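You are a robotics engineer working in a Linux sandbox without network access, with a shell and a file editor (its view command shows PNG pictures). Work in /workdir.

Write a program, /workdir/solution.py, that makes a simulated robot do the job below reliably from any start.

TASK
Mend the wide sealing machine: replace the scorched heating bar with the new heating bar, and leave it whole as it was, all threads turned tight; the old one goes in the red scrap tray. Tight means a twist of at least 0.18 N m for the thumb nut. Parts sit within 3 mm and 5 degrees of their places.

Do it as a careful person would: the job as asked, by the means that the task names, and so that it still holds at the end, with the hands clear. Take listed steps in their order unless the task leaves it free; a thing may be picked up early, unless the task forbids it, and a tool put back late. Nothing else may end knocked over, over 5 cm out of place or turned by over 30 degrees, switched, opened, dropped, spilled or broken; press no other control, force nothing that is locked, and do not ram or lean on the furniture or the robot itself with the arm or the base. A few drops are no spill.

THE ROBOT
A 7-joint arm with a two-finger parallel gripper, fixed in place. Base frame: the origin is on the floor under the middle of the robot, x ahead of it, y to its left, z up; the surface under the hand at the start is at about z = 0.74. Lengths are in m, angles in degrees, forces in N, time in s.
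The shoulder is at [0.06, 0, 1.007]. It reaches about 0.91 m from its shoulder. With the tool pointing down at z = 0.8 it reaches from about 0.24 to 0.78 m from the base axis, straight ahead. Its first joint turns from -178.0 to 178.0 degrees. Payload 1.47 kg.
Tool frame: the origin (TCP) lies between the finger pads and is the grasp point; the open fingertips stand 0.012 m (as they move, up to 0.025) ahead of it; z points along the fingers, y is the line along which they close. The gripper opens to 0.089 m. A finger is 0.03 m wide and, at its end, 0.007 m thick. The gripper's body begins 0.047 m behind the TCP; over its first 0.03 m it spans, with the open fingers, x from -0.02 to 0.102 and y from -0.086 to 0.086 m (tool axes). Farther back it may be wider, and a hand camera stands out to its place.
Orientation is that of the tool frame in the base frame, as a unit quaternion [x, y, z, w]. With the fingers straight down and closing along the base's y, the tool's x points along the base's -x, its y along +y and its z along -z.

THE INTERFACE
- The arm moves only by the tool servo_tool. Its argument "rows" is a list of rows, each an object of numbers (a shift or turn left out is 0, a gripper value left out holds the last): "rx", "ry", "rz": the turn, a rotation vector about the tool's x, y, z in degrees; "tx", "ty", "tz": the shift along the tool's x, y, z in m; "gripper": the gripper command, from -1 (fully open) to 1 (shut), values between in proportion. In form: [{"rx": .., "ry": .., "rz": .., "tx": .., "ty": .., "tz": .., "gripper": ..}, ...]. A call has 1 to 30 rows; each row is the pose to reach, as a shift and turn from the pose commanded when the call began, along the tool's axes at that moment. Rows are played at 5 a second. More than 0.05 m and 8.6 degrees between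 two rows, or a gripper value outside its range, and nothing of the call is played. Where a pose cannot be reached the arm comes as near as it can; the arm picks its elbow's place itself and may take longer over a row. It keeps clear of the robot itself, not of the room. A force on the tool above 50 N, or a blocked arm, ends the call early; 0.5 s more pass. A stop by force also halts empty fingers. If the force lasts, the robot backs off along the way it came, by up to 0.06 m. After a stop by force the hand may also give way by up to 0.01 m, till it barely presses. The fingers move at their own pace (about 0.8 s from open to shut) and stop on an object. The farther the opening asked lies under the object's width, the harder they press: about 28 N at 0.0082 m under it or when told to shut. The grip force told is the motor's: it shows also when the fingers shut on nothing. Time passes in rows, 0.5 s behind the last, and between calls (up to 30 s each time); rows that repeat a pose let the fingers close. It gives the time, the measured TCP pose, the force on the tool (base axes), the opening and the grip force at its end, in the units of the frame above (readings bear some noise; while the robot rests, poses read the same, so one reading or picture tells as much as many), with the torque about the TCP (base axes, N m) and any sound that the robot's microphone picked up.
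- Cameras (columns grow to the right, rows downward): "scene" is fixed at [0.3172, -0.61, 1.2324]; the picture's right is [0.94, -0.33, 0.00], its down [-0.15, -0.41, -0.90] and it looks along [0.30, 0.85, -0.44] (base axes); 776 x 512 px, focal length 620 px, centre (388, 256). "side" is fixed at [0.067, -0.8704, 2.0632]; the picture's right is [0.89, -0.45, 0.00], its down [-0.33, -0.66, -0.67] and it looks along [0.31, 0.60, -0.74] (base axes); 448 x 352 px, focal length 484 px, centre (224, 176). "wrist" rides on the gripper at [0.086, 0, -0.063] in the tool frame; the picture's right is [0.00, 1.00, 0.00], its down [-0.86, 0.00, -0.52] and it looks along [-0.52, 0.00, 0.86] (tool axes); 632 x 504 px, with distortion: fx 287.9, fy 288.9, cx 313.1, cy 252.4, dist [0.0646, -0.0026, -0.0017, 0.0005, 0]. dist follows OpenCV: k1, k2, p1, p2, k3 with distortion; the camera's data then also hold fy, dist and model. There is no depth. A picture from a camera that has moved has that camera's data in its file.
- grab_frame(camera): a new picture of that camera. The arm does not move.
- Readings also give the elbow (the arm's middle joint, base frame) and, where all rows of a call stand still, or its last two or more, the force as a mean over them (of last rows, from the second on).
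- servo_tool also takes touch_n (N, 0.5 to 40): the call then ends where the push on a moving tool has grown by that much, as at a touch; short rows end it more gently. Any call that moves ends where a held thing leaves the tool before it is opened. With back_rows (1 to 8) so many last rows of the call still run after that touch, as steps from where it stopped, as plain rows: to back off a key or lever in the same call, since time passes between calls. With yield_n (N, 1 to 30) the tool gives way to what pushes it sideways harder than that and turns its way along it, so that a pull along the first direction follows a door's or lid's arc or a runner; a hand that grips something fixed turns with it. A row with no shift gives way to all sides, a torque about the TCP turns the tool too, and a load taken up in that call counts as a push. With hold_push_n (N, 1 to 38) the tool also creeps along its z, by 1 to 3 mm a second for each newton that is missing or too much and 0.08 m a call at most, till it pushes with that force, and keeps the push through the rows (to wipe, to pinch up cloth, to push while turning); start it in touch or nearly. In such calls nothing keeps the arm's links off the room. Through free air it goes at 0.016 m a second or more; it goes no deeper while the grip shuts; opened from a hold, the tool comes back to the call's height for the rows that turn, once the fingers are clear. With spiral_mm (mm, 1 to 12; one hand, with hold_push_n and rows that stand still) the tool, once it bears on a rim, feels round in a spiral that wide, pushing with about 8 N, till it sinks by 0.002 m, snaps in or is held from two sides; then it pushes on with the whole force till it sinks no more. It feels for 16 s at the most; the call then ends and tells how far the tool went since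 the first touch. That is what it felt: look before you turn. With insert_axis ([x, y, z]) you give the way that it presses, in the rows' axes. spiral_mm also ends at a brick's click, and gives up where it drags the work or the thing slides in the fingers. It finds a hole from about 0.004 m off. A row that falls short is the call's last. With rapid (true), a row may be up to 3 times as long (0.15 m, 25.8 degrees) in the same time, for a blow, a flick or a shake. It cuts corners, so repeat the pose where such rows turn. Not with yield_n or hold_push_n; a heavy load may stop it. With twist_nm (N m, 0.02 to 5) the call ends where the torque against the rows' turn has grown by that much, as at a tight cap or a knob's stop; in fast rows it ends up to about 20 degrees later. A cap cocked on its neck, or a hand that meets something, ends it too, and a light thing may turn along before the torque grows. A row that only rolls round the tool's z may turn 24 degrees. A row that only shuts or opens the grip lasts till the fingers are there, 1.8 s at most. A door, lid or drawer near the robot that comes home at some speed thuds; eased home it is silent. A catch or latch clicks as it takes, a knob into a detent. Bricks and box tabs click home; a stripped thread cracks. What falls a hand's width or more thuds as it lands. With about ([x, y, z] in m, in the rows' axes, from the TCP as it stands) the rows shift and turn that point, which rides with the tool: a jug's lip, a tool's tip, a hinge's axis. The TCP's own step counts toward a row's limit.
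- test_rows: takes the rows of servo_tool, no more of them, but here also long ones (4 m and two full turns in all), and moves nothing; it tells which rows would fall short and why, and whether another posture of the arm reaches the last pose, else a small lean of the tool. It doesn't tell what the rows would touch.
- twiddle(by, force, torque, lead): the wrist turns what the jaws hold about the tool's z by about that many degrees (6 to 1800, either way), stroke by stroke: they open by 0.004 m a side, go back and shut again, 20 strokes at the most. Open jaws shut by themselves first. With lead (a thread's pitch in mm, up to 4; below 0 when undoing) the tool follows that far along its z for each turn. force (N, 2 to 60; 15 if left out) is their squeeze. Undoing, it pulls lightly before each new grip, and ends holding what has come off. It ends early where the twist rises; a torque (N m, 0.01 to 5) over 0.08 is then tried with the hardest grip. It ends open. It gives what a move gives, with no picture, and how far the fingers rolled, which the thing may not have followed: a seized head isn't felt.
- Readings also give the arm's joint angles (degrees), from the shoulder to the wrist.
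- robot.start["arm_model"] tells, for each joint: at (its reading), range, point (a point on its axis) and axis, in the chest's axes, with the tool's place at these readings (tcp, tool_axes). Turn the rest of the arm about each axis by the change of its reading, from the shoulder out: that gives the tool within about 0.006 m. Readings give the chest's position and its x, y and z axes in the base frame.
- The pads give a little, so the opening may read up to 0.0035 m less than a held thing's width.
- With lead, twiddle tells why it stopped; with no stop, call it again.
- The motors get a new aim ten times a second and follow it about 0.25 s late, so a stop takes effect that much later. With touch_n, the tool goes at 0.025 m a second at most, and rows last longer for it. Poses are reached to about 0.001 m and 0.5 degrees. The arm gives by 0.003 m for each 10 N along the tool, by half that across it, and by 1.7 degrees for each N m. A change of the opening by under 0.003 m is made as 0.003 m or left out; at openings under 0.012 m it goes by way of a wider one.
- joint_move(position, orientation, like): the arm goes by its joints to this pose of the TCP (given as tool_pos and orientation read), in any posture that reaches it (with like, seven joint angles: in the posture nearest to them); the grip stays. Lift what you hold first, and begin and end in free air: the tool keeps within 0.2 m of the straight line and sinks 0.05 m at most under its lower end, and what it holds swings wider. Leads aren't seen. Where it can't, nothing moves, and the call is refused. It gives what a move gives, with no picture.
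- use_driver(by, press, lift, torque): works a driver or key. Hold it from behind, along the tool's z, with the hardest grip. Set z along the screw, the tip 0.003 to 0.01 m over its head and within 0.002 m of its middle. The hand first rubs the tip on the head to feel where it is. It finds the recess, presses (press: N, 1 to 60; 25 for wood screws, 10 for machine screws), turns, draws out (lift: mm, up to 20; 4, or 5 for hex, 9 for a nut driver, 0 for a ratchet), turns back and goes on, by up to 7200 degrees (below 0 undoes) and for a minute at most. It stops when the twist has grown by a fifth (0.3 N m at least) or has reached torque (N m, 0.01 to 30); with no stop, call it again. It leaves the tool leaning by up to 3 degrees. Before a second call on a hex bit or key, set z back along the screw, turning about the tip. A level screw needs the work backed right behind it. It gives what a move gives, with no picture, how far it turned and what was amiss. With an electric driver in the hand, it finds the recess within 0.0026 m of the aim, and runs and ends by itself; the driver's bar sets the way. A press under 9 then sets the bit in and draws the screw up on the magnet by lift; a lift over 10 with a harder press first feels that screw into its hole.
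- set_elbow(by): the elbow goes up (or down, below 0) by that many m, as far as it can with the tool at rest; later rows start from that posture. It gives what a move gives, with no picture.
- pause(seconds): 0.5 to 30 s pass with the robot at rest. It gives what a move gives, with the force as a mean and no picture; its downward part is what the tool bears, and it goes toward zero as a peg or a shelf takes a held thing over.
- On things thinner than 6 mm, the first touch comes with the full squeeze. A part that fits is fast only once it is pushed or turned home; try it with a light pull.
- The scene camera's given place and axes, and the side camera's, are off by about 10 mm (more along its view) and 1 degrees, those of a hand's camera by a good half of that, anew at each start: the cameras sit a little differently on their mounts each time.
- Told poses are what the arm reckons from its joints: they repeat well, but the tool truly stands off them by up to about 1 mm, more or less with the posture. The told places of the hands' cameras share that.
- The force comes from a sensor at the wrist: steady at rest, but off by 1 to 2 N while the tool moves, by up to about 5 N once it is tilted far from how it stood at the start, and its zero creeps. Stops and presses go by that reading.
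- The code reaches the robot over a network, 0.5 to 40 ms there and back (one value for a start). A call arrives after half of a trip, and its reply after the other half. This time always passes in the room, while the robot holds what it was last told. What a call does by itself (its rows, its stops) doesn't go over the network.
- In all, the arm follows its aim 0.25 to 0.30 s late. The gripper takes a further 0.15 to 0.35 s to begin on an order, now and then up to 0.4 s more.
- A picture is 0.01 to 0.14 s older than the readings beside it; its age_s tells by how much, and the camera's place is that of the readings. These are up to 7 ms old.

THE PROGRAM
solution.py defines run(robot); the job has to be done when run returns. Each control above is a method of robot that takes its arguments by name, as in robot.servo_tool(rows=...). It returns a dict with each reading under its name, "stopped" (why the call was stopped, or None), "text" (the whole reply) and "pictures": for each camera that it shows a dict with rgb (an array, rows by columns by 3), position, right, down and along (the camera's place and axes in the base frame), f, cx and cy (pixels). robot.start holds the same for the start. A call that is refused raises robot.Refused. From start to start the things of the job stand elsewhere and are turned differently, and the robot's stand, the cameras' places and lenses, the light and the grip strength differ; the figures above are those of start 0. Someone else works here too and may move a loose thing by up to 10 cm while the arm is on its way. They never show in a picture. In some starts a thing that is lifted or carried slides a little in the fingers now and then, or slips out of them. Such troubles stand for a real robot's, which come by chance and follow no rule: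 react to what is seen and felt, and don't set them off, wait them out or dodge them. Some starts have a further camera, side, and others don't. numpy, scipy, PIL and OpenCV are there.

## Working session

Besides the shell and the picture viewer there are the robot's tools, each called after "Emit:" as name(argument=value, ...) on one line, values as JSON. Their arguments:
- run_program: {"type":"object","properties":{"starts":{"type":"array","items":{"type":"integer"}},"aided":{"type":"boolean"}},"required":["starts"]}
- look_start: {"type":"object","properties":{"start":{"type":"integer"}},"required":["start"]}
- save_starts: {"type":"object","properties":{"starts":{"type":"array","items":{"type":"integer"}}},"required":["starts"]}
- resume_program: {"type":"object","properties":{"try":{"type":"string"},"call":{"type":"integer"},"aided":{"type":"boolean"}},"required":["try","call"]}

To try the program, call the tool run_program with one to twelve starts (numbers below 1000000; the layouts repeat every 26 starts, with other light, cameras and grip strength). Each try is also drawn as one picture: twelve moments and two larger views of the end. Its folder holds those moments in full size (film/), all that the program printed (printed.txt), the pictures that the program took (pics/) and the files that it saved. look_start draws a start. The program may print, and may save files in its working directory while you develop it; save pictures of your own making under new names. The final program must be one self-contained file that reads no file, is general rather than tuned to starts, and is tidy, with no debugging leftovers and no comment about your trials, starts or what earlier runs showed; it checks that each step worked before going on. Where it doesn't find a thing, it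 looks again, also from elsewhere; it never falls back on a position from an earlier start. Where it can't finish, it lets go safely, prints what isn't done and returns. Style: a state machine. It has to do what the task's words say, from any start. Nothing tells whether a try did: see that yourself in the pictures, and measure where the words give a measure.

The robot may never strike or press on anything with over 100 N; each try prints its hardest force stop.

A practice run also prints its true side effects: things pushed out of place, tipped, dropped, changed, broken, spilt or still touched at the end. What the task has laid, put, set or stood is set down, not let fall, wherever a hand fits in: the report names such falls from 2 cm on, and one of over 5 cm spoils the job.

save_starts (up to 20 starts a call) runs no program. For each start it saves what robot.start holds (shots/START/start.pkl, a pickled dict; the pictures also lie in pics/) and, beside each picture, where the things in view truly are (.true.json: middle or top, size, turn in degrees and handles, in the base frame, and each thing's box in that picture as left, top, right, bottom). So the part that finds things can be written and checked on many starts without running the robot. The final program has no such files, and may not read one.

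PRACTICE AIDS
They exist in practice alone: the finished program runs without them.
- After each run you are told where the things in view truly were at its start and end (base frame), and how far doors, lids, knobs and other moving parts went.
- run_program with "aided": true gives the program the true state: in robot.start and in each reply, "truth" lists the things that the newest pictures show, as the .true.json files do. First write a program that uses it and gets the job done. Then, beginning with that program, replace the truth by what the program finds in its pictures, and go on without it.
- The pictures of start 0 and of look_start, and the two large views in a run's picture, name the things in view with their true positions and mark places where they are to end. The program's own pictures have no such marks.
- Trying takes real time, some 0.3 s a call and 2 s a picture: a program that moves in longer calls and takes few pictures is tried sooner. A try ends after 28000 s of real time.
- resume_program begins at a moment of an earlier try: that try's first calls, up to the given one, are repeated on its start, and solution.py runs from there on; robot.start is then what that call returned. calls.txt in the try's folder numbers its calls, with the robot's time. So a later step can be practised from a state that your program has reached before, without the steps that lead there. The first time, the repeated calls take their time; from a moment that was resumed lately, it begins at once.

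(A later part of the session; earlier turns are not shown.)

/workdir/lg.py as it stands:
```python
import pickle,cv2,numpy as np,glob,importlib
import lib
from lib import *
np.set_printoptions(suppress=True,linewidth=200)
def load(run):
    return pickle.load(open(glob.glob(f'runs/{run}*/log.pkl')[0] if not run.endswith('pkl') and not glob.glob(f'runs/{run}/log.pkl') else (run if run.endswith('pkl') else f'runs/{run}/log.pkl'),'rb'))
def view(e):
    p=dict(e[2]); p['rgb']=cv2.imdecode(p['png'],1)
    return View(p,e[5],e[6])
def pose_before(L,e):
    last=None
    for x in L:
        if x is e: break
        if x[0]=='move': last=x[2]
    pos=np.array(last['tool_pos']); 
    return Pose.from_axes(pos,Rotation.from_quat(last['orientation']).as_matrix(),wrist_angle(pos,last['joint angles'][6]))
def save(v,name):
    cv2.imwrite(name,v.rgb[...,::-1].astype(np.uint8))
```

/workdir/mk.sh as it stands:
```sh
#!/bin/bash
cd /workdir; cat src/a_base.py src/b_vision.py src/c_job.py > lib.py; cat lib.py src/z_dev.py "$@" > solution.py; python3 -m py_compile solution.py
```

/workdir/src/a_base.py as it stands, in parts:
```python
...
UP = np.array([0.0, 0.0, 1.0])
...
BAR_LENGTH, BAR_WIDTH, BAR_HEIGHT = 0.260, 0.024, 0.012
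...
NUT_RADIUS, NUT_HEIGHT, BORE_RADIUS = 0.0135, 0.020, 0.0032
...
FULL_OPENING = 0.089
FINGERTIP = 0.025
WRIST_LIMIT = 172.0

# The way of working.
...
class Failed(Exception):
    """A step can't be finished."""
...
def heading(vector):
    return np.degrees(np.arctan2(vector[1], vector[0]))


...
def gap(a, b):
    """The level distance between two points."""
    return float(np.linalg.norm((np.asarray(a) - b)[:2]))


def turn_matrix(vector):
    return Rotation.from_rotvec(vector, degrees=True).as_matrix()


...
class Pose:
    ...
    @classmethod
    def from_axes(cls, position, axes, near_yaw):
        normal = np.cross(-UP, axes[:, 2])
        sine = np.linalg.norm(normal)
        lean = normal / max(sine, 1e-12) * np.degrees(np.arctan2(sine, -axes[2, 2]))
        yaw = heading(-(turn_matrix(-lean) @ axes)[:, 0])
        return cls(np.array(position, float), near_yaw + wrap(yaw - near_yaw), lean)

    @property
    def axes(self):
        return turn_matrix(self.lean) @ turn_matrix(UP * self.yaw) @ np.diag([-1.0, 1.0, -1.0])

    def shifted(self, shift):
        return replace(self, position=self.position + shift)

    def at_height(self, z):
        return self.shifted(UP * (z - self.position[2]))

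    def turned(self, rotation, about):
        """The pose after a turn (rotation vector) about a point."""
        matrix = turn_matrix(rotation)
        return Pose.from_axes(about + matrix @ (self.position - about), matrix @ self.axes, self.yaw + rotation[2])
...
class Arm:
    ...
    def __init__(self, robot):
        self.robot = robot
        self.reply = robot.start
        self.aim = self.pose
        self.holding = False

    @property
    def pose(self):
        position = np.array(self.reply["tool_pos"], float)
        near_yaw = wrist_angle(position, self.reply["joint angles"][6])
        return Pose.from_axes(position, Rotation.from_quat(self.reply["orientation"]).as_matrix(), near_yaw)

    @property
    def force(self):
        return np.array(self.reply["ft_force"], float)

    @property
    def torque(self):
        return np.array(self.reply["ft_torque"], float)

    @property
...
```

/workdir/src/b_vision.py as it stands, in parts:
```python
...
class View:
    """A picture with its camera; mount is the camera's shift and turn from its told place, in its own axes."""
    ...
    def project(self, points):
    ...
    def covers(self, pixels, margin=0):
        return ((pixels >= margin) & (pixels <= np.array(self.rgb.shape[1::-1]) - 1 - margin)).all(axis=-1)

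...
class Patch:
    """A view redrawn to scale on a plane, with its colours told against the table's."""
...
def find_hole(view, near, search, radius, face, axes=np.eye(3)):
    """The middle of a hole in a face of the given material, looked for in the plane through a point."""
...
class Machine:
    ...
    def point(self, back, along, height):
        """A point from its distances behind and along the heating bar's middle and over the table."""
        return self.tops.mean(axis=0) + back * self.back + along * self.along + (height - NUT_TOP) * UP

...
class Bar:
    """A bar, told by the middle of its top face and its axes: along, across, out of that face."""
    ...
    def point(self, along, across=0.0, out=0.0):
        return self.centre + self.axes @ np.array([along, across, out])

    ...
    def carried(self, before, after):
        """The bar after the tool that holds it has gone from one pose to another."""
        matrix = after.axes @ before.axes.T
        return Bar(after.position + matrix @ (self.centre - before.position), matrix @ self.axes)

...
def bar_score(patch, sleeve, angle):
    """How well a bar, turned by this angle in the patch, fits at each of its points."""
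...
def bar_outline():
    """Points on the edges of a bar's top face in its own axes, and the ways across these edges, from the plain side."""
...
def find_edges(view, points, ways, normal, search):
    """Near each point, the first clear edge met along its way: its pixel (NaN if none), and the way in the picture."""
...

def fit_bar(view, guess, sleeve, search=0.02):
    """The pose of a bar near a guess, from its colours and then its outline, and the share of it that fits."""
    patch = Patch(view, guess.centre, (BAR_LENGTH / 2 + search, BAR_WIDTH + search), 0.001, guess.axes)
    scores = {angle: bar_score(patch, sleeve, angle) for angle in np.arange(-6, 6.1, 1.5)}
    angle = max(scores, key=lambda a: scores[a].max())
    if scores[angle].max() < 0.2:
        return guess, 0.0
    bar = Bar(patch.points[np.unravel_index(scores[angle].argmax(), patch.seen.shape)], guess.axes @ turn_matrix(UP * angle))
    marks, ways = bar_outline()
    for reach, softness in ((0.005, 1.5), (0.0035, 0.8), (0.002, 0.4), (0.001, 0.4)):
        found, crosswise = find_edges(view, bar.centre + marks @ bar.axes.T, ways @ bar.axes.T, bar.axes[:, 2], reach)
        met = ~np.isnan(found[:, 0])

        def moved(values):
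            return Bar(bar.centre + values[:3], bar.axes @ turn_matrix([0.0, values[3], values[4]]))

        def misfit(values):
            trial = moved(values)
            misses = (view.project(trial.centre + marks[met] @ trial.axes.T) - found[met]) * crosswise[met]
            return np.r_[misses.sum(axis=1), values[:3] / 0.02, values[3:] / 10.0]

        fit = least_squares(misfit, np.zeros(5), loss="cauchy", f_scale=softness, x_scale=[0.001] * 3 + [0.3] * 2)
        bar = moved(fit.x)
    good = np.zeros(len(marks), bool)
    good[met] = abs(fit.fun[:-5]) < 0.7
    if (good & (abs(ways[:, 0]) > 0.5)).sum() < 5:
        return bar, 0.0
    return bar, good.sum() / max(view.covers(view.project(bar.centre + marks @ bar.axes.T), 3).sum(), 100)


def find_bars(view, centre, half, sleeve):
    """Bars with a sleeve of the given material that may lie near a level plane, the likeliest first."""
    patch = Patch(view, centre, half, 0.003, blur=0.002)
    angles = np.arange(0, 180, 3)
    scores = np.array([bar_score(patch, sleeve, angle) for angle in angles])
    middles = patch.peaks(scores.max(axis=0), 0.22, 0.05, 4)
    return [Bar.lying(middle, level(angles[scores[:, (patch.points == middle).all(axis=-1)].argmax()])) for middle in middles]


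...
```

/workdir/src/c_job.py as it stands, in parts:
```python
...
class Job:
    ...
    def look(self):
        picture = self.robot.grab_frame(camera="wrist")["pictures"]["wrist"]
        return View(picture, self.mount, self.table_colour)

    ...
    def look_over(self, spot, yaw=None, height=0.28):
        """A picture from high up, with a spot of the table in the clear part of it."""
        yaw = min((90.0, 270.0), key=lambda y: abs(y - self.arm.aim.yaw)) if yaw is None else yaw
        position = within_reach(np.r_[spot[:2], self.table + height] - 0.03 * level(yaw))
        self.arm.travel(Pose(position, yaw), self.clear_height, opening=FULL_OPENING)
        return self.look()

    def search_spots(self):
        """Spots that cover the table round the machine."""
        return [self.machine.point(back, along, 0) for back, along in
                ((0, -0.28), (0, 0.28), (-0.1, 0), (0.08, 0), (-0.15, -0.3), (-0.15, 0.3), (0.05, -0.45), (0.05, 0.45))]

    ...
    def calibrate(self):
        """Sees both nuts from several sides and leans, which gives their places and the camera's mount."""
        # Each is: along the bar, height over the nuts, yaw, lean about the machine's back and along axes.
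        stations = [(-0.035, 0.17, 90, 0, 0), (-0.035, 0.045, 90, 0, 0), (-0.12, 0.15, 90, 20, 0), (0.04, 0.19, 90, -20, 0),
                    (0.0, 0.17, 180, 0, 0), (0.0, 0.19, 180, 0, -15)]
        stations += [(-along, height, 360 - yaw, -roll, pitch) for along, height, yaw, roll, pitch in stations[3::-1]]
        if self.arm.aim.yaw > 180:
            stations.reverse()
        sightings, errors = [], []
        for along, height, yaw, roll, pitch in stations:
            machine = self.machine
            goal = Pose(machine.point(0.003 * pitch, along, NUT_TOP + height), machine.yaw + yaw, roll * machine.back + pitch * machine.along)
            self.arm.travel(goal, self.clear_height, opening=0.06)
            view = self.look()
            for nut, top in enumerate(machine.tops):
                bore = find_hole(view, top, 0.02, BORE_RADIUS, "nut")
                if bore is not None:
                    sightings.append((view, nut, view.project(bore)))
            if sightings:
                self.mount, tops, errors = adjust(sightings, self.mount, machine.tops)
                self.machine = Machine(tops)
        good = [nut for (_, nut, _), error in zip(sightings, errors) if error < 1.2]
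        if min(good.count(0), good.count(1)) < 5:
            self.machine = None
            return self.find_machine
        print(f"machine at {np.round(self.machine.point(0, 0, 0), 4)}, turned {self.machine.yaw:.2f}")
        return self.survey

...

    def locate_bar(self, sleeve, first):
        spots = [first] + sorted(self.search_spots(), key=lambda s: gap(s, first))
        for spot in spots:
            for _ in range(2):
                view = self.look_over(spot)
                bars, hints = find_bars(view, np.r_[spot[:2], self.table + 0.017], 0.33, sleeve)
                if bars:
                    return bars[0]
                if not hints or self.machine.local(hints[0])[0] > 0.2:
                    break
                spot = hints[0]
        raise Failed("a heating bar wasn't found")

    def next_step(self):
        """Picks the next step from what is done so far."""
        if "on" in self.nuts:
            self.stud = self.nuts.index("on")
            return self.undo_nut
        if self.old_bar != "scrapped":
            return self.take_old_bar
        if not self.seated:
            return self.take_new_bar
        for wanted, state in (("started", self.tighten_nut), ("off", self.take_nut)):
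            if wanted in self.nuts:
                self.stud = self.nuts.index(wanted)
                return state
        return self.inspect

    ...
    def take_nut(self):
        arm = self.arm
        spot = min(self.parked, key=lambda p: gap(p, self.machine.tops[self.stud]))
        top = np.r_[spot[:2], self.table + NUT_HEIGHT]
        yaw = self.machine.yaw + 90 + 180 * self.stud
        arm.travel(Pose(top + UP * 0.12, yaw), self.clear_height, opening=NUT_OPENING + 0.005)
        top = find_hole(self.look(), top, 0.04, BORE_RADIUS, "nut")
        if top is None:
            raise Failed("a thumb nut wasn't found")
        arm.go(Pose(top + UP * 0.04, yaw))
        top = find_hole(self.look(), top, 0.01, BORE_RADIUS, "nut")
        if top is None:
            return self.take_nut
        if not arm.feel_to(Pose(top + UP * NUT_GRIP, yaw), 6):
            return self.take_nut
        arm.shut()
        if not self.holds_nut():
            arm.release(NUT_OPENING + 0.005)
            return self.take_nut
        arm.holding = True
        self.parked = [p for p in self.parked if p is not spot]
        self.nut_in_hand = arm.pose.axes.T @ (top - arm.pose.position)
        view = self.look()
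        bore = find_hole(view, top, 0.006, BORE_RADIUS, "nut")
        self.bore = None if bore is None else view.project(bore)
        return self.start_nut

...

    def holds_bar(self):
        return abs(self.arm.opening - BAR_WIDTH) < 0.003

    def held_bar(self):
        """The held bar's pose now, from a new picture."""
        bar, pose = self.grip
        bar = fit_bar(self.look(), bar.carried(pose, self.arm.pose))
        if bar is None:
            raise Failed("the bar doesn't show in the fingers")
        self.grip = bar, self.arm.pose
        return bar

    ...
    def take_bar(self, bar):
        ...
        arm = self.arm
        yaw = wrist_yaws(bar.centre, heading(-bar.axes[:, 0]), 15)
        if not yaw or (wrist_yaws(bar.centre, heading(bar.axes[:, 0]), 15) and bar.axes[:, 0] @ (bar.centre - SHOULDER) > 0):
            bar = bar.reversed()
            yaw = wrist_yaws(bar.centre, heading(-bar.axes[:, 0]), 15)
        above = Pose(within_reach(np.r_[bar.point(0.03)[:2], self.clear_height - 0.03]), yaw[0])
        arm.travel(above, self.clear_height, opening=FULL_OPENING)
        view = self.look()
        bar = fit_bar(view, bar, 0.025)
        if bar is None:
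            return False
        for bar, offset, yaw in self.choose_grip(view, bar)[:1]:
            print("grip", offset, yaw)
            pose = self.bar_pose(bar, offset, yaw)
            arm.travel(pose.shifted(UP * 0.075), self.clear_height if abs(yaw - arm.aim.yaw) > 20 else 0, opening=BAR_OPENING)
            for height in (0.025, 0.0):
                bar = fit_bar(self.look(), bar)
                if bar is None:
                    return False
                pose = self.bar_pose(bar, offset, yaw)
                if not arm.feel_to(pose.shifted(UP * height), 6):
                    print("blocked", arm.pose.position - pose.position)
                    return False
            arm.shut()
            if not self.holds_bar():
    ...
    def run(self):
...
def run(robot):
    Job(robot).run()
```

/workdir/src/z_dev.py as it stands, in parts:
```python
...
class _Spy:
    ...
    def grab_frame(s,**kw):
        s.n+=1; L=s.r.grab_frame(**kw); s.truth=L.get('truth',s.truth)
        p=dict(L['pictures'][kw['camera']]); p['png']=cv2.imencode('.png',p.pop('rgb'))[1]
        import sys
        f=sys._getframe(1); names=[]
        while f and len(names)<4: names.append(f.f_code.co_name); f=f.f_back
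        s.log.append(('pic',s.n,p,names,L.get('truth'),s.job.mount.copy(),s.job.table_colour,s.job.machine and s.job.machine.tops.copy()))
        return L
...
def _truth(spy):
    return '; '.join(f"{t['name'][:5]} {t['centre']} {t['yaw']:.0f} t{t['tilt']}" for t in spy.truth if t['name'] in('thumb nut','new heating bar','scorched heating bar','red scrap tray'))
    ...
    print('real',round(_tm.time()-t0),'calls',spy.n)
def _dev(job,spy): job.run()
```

```bash
cd /workdir && python3 - <<'EOF'
s=open('src/b_vision.py').read()
a=s.index('def fit_bar('); b=s.index('def find_bars(')
new='''def match_colours(view, guess, sleeve, search):
    """The bar, in the plane of a guess and near it, whose sleeve and bare ends agree best with the picture."""
    patch = Patch(view, guess.centre, (BAR_LENGTH / 2 + search, BAR_WIDTH + search), 0.001, guess.axes)
    scores = {angle: bar_score(patch, sleeve, angle) for angle in np.arange(-6, 6.1, 1.5)}
    angle = max(scores, key=lambda a: scores[a].max())
    return Bar(patch.points[np.unravel_index(scores[angle].argmax(), patch.seen.shape)], guess.axes @ turn_matrix(UP * angle))


def match_outline(view, bar):
    """A bar's pose refined on the edges in the picture, and the share of its visible outline that then fits."""
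    marks, ways = bar_outline()

    def pixels(trial):
        return view.project(trial.centre + marks @ trial.axes.T)

    def moved(values):
        return Bar(bar.centre + values[:3], bar.axes @ turn_matrix([0.0, values[3], values[4]]))

    def misfit(values):
        misses = ((pixels(moved(values)) - found) * crosswise).sum(axis=1)
        return np.r_[np.nan_to_num(misses, nan=10.0), values[:3] / 0.02, values[3:] / 10.0]

    for search, softness in ((0.005, 1.5), (0.0035, 0.8), (0.002, 0.4), (0.001, 0.4)):
        found, crosswise = find_edges(view, bar.centre + marks @ bar.axes.T, ways @ bar.axes.T, bar.axes[:, 2], search)
        fit = least_squares(misfit, np.zeros(5), loss="cauchy", f_scale=softness, x_scale=[0.001] * 3 + [0.3] * 2, ftol=1e-6)
        bar = moved(fit.x)
    good, visible, long = abs(fit.fun[:-5]) < 0.8, view.covers(pixels(bar), 3), abs(ways[:, 0]) < 0.1
    return bar, min(good[long].sum() / max(visible[long].sum(), 70), good[~long].sum() / max(visible[~long].sum(), 10))


def fit_bar(view, guess, sleeve, search=0.02, pivot=None):
    """The pose of a bar near a guess, which may also have tipped about a pivot; or None."""
    pivot = guess.centre if pivot is None else pivot
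    best, best_share = None, 0.45
    for tip in (0, -4, 4, -9, 9, -15, 15, -22, 22):
        matrix = turn_matrix(guess.axes[:, 1] * tip)
        bar = Bar(pivot + matrix @ (guess.centre - pivot), matrix @ guess.axes)
        for _ in range(2):
            bar, share = match_outline(view, match_colours(view, bar, sleeve, search))
            if share > best_share:
                best, best_share = bar, share
            if share > 0.75:
                return bar
        if best_share > 0.6:
            break
    return best


'''
s=s[:a]+new+s[b:]
open('src/b_vision.py','w').write(s)
EOF
./mk.sh; cat > t2.py <<'EOF'
from lg import *
import time,lib
_mo=lib.match_outline; Q=[]
def mo(v,b):
    r=_mo(v,b); Q.append(round(float(r[1]),2)); return r
lib.match_outline=mo
for s,off in ((1,0.03),(7,0.03),(10,0.05),(6,0.06)):
    L=load(f'011_start{s}')
    for e in [e for e in L if e[0]=='pic']:
        v=view(e); p=pose_before(L,e)
        tr=[t for t in e[4] if t['name']=='new heating bar']; tr=tr and (tr[0]['centre'],tr[0]['yaw'],tr[0]['tilt'])
        t0=time.time()
        if 'held_bar' in e[3]:
            out=[]
            for d,pit in ((0,0),(0.012,4),(-0.012,-4),(0,8),(0,-18)):
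                g=Bar(p.position+p.axes@np.array([0,0,0.0175]),p.axes*[1,-1,-1]@turn_matrix([0,pit,0])); g=Bar(g.point(-off+d),g.axes)
                Q.clear(); b=fit_bar(v,g,'gold',pivot=p.position); out.append((np.round(p.axes.T@(b.centre-p.position)*1000,1),np.round(p.axes.T@b.axes[:,0]*57.3,2)[1:],(len(Q),max(Q))) if b else (0,0,(len(Q),max(Q))))
            print(s,e[1],'held',*out[0],[ (round(float(np.linalg.norm(o[0]-out[0][0])),1),o[2]) for o in out[1:]],round((time.time()-t0)/5,2))
        elif 'take_bar' in e[3] or 'locate_bar' in e[3]:
            for g in find_bars(v,np.r_[p.position[:2],0.757],0.33,'gold')[:2]:
                Q.clear(); b=fit_bar(v,g,'gold')
                if b: print(s,e[1],np.round(b.centre,4),round(heading(b.axes[:,0]),2),round(b.axes[2,0]*57.3,2),Q,tr,round(time.time()-t0,2))
                else: print('   none',max(Q),round(time.time()-t0,2))
EOF
python3 t2.py
```

```text
1 37 [ 0.5982 -0.2018  0.7652] 151.52 0.82 [0.99] ([0.598, -0.202, 0.758], -29.0, 0) 0.39
1 37 [ 0.9098 -0.081   0.5832] 83.03 -5.84 [0.23, 0.26, 0.23, 0.23, 0.25, 0.4, 0.13, 0.53, 0.23, 0.28, 0.14, 0.35, 0.37, 0.23, 0.27, 0.4, 0.2, 0.18] ([0.598, -0.202, 0.758], -29.0, 0) 2.1
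1 39 [ 0.5981 -0.2026  0.7631] 151.7 0.18 [0.99] ([0.598, -0.202, 0.758], -29.0, 0) 0.39
1 39 [ 0.9079 -0.1026  0.5109] 70.39 -28.18 [0.35, 0.26, 0.31, 0.21, 0.42, 0.17, 0.28, 0.27, 0.42, 0.19, 0.3, 0.23, 0.22, 0.49, 0.29, 0.31, 0.2, 0.45] ([0.598, -0.202, 0.758], -29.0, 0) 2.1
1 42 [ 0.598  -0.2022  0.7638] 151.66 -0.04 [1.0] ([0.598, -0.202, 0.758], -29.0, 0) 0.36
   none 0.33 2.06
1 44 [ 0.5978 -0.2025  0.7634] 151.65 0.18 [0.48, 1.0] ([0.598, -0.202, 0.758], -29.0, 0) 0.44
1 46 [ 0.5977 -0.2025  0.7633] 151.66 0.18 [1.0] ([0.598, -0.202, 0.758], -29.0, 0) 0.36
1 49 held [-30.6   0.4  18.5] [-0.16  0.24] (1, 0.92) [(0.0, (1, 0.91)), (0.0, (2, 0.91)), (0.0, (1, 0.9)), (0.0, (9, 0.88))] 0.24
1 51 held [-30.5   0.3  18.6] [-0.16  0.19] (1, 0.88) [(0.0, (1, 0.88)), (0.0, (2, 0.88)), (0.0, (1, 0.85)), (0.0, (14, 0.88))] 0.32
1 56 held [-30.5  -0.5  18.5] [-0.14  0.36] (1, 0.89) [(0.0, (1, 0.89)), (0.0, (2, 0.89)), (0.0, (1, 0.89)), (0.0, (9, 0.89))] 0.24
1 58 held [-30.7  -0.1  18.4] [-0.28  0.38] (1, 0.9) [(0.0, (1, 0.9)), (0.0, (2, 0.9)), (0.0, (1, 0.91)), (0.0, (5, 0.9))] 0.17
7 38 [ 0.722  -0.0671  0.763 ] 165.7 -3.56 [0.58, 1.0] ([0.722, -0.069, 0.756], 166.0, 4) 0.43
   none 0.32 1.96
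7 40 [ 0.7219 -0.0677  0.7613] 165.89 -4.51 [1.0] ([0.722, -0.069, 0.756], 166.0, 4) 0.35
   none 0.3 1.82
7 43 [ 0.7214 -0.0681  0.7618] 165.83 -4.58 [1.0] ([0.722, -0.069, 0.756], 166.0, 4) 0.37
7 43 [ 0.7214 -0.0681  0.7618] 165.81 -4.59 [1.0] ([0.722, -0.069, 0.756], 166.0, 4) 0.45
7 45 [ 0.7213 -0.0681  0.7617] 165.81 -4.4 [1.0] ([0.722, -0.069, 0.756], 166.0, 4) 0.36
7 45 [ 0.7213 -0.0681  0.7617] 165.81 -4.37 [1.0] ([0.722, -0.069, 0.756], 166.0, 4) 0.44
7 47 [ 0.7213 -0.0683  0.7617] 165.81 -4.31 [0.76] ([0.722, -0.069, 0.756], 166.0, 4) 0.36
7 47 [ 0.7213 -0.0683  0.7617] 165.81 -4.3 [0.7, 0.76] ([0.722, -0.069, 0.756], 166.0, 4) 0.53
7 50 held [-29.8  -0.4  17.8] [-0.23 -0.16] (1, 0.84) [(0.0, (1, 0.79)), (0.0, (1, 0.79)), (0.0, (1, 0.79)), (0.0, (13, 0.79))] 0.3
10 36 [ 0.6278 -0.2996  0.7524] -0.18 -0.91 [0.88] ([0.628, -0.299, 0.746], -180.0, 0) 0.36
10 36 [ 0.6278 -0.2999  0.7518] -0.07 -0.68 [0.15, 0.15, 0.12, 0.4, 0.37, 0.25, 0.1, 0.12, 0.41, 0.25, 0.18, 0.92] ([0.628, -0.299, 0.746], -180.0, 0) 1.44
10 38 [ 0.6279 -0.3001  0.7508] 0.08 -0.48 [0.97] ([0.628, -0.299, 0.746], -180.0, 0) 0.36
   none 0.38 1.9
10 42 [ 0.6275 -0.3004  0.7515] 0.21 -0.38 [0.98] ([0.628, -0.299, 0.746], -180.0, 0) 0.35
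10 42 [ 0.6275 -0.3004  0.7514] -179.79 0.37 [0.98] ([0.628, -0.299, 0.746], -180.0, 0) 0.43
10 46 [ 0.6279 -0.3001  0.7515] 0.21 0.17 [0.62, 0.93] ([0.628, -0.299, 0.746], -180.0, 0) 0.43
10 46 [ 0.6279 -0.3001  0.7516] 0.21 0.18 [0.32, 0.93] ([0.628, -0.299, 0.746], -180.0, 0) 0.58
10 48 [ 0.6276 -0.3003  0.751 ] 0.22 0.03 [0.33, 0.57, 1.0] ([0.628, -0.299, 0.746], -180.0, 0) 0.51
10 48 [ 0.6276 -0.3003  0.751 ] 0.23 0.02 [1.0] ([0.628, -0.299, 0.746], -180.0, 0) 0.6
10 51 held [-50.6   0.8  18.4] [0.19 0.41] (1, 0.89) [(0.1, (1, 0.89)), (0.0, (1, 0.89)), (0.1, (1, 0.89)), (0.0, (13, 0.89))] 0.28
10 53 held [-50.1   0.6  18.6] [0.37 0.4 ] (1, 0.87) [(0.0, (1, 0.87)), (0.1, (1, 0.87)), (0.1, (1, 0.87)), (0.0, (13, 0.87))] 0.29
10 58 held [-51.2   0.1  18.8] [0.32 0.46] (1, 0.82) [(0.0, (1, 0.8)), (0.0, (1, 0.8)), (0.0, (1, 0.8)), (0.0, (5, 0.81))] 0.15
6 36 [ 0.6097 -0.1487  0.7545] 46.6 -1.4 [1.0] ([0.61, -0.149, 0.75], -133.0, 2) 0.35
   none 0.4 1.97
6 38 [ 0.6097 -0.1491  0.7556] 46.81 -0.61 [0.98] ([0.61, -0.149, 0.75], -133.0, 2) 0.35
   none 0.45 1.88
6 41 [ 0.6101 -0.1486  0.7544] 46.61 -1.44 [1.0] ([0.61, -0.149, 0.75], -133.0, 2) 0.35
   none 0.32 1.88
6 43 [ 0.61   -0.1488  0.7547] 46.61 -1.49 [0.65, 1.0] ([0.61, -0.149, 0.75], -133.0, 2) 0.42
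   none 0.25 2.09
6 45 [ 0.61   -0.1487  0.7555] 46.59 -0.57 [0.3, 0.62] ([0.61, -0.149, 0.75], -133.0, 2) 0.43
6 45 [ 0.61   -0.1487  0.7555] 46.6 -0.57 [0.3, 0.62] ([0.61, -0.149, 0.75], -133.0, 2) 0.59
6 48 held [-60.8   0.4  18.5] [-0.34 -0.43] (1, 0.9) [(0.1, (1, 0.9)), (0.1, (1, 0.9)), (0.0, (1, 0.9)), (0.0, (10, 0.9))] 0.24
6 50 held [-60.4   0.3  18.2] [-0.3  -0.47] (1, 0.88) [(0.0, (1, 0.88)), (0.1, (1, 0.87)), (0.0, (1, 0.88)), (0.0, (10, 0.87))] 0.24
6 55 held [-60.8   0.7  18.1] [-0.28 -0.19] (1, 0.8) [(0.0, (1, 0.8)), (0.1, (1, 0.77)), (0.1, (1, 0.78)), (0.1, (1, 0.76))] 0.09
6 57 held [-60.8   0.7  18.1] [-0.26 -0.18] (1, 0.78) [(0.1, (1, 0.77)), (0.1, (1, 0.79)), (0.1, (1, 0.78)), (0.1, (1, 0.79))] 0.09
6 58 held [-60.9   0.8  18.4] [-0.26 -0.08] (1, 0.77) [(0.0, (1, 0.78)), (0.0, (2, 0.78)), (0.0, (2, 0.76)), (0.0, (1, 0.77))] 0.12
```

```bash
cd /workdir && python3 - <<'EOF'
from lg import *
for s in range(6):
    S=pickle.load(open(f'shots/{s}/start.pkl','rb'))
    R=Rotation.from_quat(S['orientation']).as_matrix(); w=S['pictures']['wrist']
    print(s,np.round(R.T@(np.array(w['position'])-S['tool_pos'])*1000,2),np.round(R.T@np.array(w['along']),4),np.round(R.T@np.array(w['right']),4), w['f'], [k for k in w if k!='rgb'])
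L=load('011_start6')
for e in L:
    if e[0]=='pic':
        v=view(e); p=pose_before(L,e)
        print(e[1],e[3][1],np.round(p.axes.T@(v.told_position-p.position)*1000,2),np.round(p.axes.T@v.told_axes[:,2],4),np.round(p.axes.T@v.told_axes[:,0],4),e[2].get('age_s'))
EOF
cat runs/011_start6/calls.txt | tail -22 | cut -c1-160
```

```text
0 [ 86.37   0.67 -62.87] [-0.5168  0.0006  0.8561] [-0.0007  1.     -0.001 ] 287.9 ['position', 'right', 'down', 'along', 'f', 'cx', 'cy', 'fy', 'dist', 'model', 'age_s']
1 [ 86.   -0.6 -62.9] [-0.5177  0.0007  0.8556] [-0.0003  1.     -0.001 ] 287.9 ['position', 'right', 'down', 'along', 'f', 'cx', 'cy', 'fy', 'dist', 'model', 'age_s']
2 [ 85.63   0.3  -62.83] [-0.5195 -0.0011  0.8545] [-0.0011  1.      0.0007] 287.9 ['position', 'right', 'down', 'along', 'f', 'cx', 'cy', 'fy', 'dist', 'model', 'age_s']
3 [ 86.6  -0.7 -62.8] [-0.5177 -0.0011  0.8555] [-0.0016  1.      0.0003] 287.9 ['position', 'right', 'down', 'along', 'f', 'cx', 'cy', 'fy', 'dist', 'model', 'age_s']
4 [ 85.6   -0.63 -63.1 ] [-0.5177  0.0008  0.8556] [-0.0018  1.     -0.002 ] 287.9 ['position', 'right', 'down', 'along', 'f', 'cx', 'cy', 'fy', 'dist', 'model', 'age_s']
5 [ 86.1   0.8 -63.1] [-0.518  -0.001   0.8553] [-0.0001  1.      0.001 ] 287.9 ['position', 'right', 'down', 'along', 'f', 'cx', 'cy', 'fy', 'dist', 'model', 'age_s']
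3 look_over [ 86.9    0.32 -63.  ] [-0.5173 -0.      0.8558] [0.0004 1.     0.0003] 0.086
5 calibrate [ 86.41   0.54 -62.9 ] [-0.5172 -0.0022  0.8559] [-0.0002  1.      0.0024] 0.105
8 calibrate [ 86.91   0.44 -63.1 ] [-0.5171 -0.0016  0.8559] [0.0006 1.     0.0022] 0.095
12 calibrate [ 86.45   0.56 -63.17] [-0.5163 -0.0009  0.8564] [-0.0009  1.      0.0005] 0.08
15 calibrate [ 86.85   0.58 -62.64] [-0.5176 -0.0001  0.8556] [-0.0013  1.     -0.0007] 0.095
17 calibrate [ 85.68   0.5  -63.07] [-0.5164  0.0005  0.8563] [ 0.001  1.    -0.   ] 0.094
20 calibrate [ 85.85   0.3  -62.75] [-0.5171  0.0009  0.8559] [ 0.0009  1.     -0.0006] 0.084
22 calibrate [ 85.58  -0.4  -63.49] [-0.517   0.0004  0.856 ] [-0.0004  1.     -0.0007] 0.106
25 calibrate [ 85.93  -0.47 -62.79] [-0.5172 -0.0007  0.8558] [-0.0008  1.      0.0004] 0.086
28 calibrate [ 85.59  -0.57 -63.08] [-0.5168  0.0014  0.8561] [ 0.0011  1.     -0.001 ] 0.077
31 calibrate [ 85.58  -0.26 -63.06] [-0.518   0.0001  0.8554] [-0.0002  1.     -0.0002] 0.078
34 look_over [ 85.56  -0.49 -62.71] [-0.5169  0.0006  0.8561] [ 0.0003  1.     -0.0005] 0.096
36 look_over [ 85.72  -0.78 -63.04] [-0.5165  0.0009  0.8563] [-0.0002  1.     -0.0012] 0.105
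38 look_over [ 85.62  -0.38 -62.84] [-0.5175  0.0005  0.8557] [-0.0001  1.     -0.0006] 0.104
41 take_bar [ 86.76   0.22 -63.08] [-0.5178 -0.002   0.8555] [-0.0005  1.      0.002 ] 0.092
43 take_bar [ 87.02  -0.3  -63.01] [-0.5175 -0.0002  0.8557] [0.0006 1.     0.0006] 0.099
45 take_bar [ 86.89   0.04 -63.06] [-0.5172 -0.0007  0.8558] [0.0005 1.     0.0011] 0.104
48 held_bar [ 86.62   0.02 -62.81] [-0.517  -0.0003  0.856 ] [0.0007 1.     0.0008] 0.09
50 held_bar [ 86.87  -0.1  -63.08] [-0.5168  0.0005  0.8561] [-0.0001  1.     -0.0006] 0.095
55 held_bar [ 86.65   0.39 -62.89] [-0.5174 -0.0006  0.8558] [0.0005 1.     0.001 ] 0.094
57 held_bar [ 86.64   0.42 -62.77] [-0.5174 -0.0009  0.8557] [0.0006 1.     0.0014] 0.089
58 held_bar [ 86.63   0.52 -62.47] [-0.5176 -0.0006  0.8556] [0.0005 1.     0.001 ] 0.079
37 42.5 s servo_tool
38 42.5 s grab_frame
39 49.4 s servo_tool
40 50.4 s servo_tool
41 50.4 s grab_frame
42 52.6 s servo_tool
43 52.6 s grab_frame
44 56.4 s servo_tool
45 56.4 s grab_frame
46 58.8 s servo_tool
47 60.1 s servo_tool
48 60.2 s grab_frame
49 61.7 s servo_tool
50 61.7 s grab_frame
51 63.9 s servo_tool
52 65.8 s servo_tool
53 68.4 s servo_tool
54 69.9 s servo_tool
55 70.0 s grab_frame
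56 71.5 s servo_tool
57 71.5 s grab_frame
58 71.7 s grab_frame
```

```bash
cd /workdir && python3 - <<'EOF'
from lg import *
C=np.array([0.0862,0,-0.063])
for s in (1,6,7,10):
    L=load(f'011_start{s}')
    S=pickle.load(open(f'shots/{s}/start.pkl','rb'))
    R=Rotation.from_quat(S['orientation']).as_matrix(); w=S['pictures']['wrist']
    B=[];A=[];Y=[]
    for e in L:
        if e[0]=='pic':
            v=view(e); p=pose_before(L,e)
            B.append(v.told_position-p.position-p.axes@C); A.append(np.c_[p.axes,np.eye(3)]); Y.append(v.told_position-p.position)
    B=np.array(B)*1e3
    x=np.linalg.lstsq(np.vstack(A),np.concatenate(Y),rcond=None)[0]
    print(s,'start',np.round((np.array(w['position'])-S['tool_pos']-R@C)*1e3,2),'mean',B.mean(0).round(2),'sd',B.std(0).round(2),np.round(x*1e3,2))
EOF
```

```text
1 start [ 0.2 -0.6 -0.1] mean [ 0.32 -0.64  0.09] sd [0.17 0.12 0.19] [ 86.24  -0.03 -63.02   0.3   -0.65   0.06]
6 start [-0.4  -0.63  0.4 ] mean [-0.46 -0.51 -0.05] sd [0.12 0.17 0.18] [ 86.16  -0.01 -62.85  -0.46  -0.51   0.09]
7 start [-0.3   0.73 -0.1 ] mean [-0.41  0.55 -0.04] sd [0.15 0.19 0.14] [ 86.13  -0.05 -63.18  -0.38   0.54  -0.21]
10 start [ 0.1  -0.73 -0.1 ] mean [ 0.03 -0.85 -0.09] sd [0.17 0.12 0.12] [ 86.23  -0.02 -63.1    0.03  -0.86  -0.19]
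```

```bash
cd /workdir && python3 - <<'EOF'
s=open('src/a_base.py').read()
s=s.replace("FINGERTIP = 0.025\n","FINGERTIP = 0.025\nCAMERA = np.array([0.0862, 0.0, -0.063])\n")
s=s.replace('''        self.reply = robot.start
        self.aim = self.pose
        self.holding = False

    @property
    def pose(self):
        position = np.array(self.reply["tool_pos"], float)
''','''        self.reply = robot.start
        self.offset, self.pictures = np.zeros(3), 0
        self.aim = self.pose
        self.holding = False

    def picture(self):
        """A picture of the hand camera. Its told place also trims the constant offset of the tool's readings."""
        picture = self.robot.grab_frame(camera="wrist")["pictures"]["wrist"]
        self.pictures += 1
        change = (picture["position"] - self.pose.axes @ CAMERA - self.pose.position) / self.pictures
        self.offset = self.offset + change
        self.aim = self.aim.shifted(change)
        return picture

    @property
    def pose(self):
        position = self.reply["tool_pos"] + self.offset
''')
open('src/a_base.py','w').write(s)
s=open('src/c_job.py').read()
s=s.replace('''        picture = self.robot.grab_frame(camera="wrist")["pictures"]["wrist"]
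        return View(picture, self.mount, self.table_colour)''','''        return View(self.arm.picture(), self.mount, self.table_colour)''')
a=s.index("    def locate_bar("); b=s.index("    def next_step(")
s=s[:a]+'''    def locate_bar(self, sleeve, first):
        for spot in [first] + sorted(self.search_spots(), key=lambda s: gap(s, first)):
            view = self.look_over(spot)
            for guess in find_bars(view, np.r_[spot[:2], self.table + 0.017], 0.33, sleeve):
                bar = fit_bar(view, guess, sleeve)
                if bar and 0 < bar.centre[2] - self.table < 0.11:
                    return bar
        raise Failed("a heating bar wasn't found")

'''+s[b:]
s=s.replace("bar = fit_bar(self.look(), bar.carried(pose, self.arm.pose))","bar = fit_bar(self.look(), bar.carried(pose, self.arm.pose), self.sleeve, 0.03, self.arm.pose.position)")
s=s.replace("bar = fit_bar(view, bar, 0.025)","bar = fit_bar(view, bar, self.sleeve, 0.025)").replace("bar = fit_bar(self.look(), bar)","bar = fit_bar(self.look(), bar, self.sleeve)")
s=s.replace('''    def holds_bar(self):''','''    @property
    def sleeve(self):
        """The sleeve of the bar whose turn it is."""
        return "gold" if self.old_bar == "scrapped" else "scorched"

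    def holds_bar(self):''')
s=s.replace('''        self.nut_in_hand = arm.pose.axes.T @ (top - arm.pose.position)
        view = self.look()
        bore = find_hole(view, top, 0.006, BORE_RADIUS, "nut")
        self.bore = None if bore is None else view.project(bore)
''','''        view = self.look()
        bore = find_hole(view, top, 0.006, BORE_RADIUS, "nut")
        self.nut_in_hand = arm.pose.axes.T @ ((top if bore is None else bore) - arm.pose.position)
        print("nut in hand", self.nut_in_hand * 1000, bore is None)
        self.bore = None if bore is None else view.project(bore)
''')
open('src/c_job.py','w').write(s)
s=open('src/b_vision.py').read()
s=s.replace("best, best_share = None, 0.45","best, best_share = None, 0.5")
open('src/b_vision.py','w').write(s)
s=open('src/z_dev.py').read()
s=s.replace("def _dev(job,spy): job.run()",'''def _trace(job,spy,names):
    for n in names:
        def mk(f,n=n):
            def g(*a,**k):
                try: return f(*a,**k)
                finally: print('      <',n,'call',spy.n,_truth(spy))
            g.__name__=n; return g
        setattr(job,n,mk(getattr(job,n)))
def _dev(job,spy):
    _trace(job,spy,[n for n in ('survey','park_nut','scrap_old_bar','take_new_bar','seat_new_bar','take_nut','start_nut','tighten_nut','inspect') if hasattr(job,n)])
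    job.run()''')
open('src/z_dev.py','w').write(s)
EOF
./mk.sh
```

```text
(no output)
```

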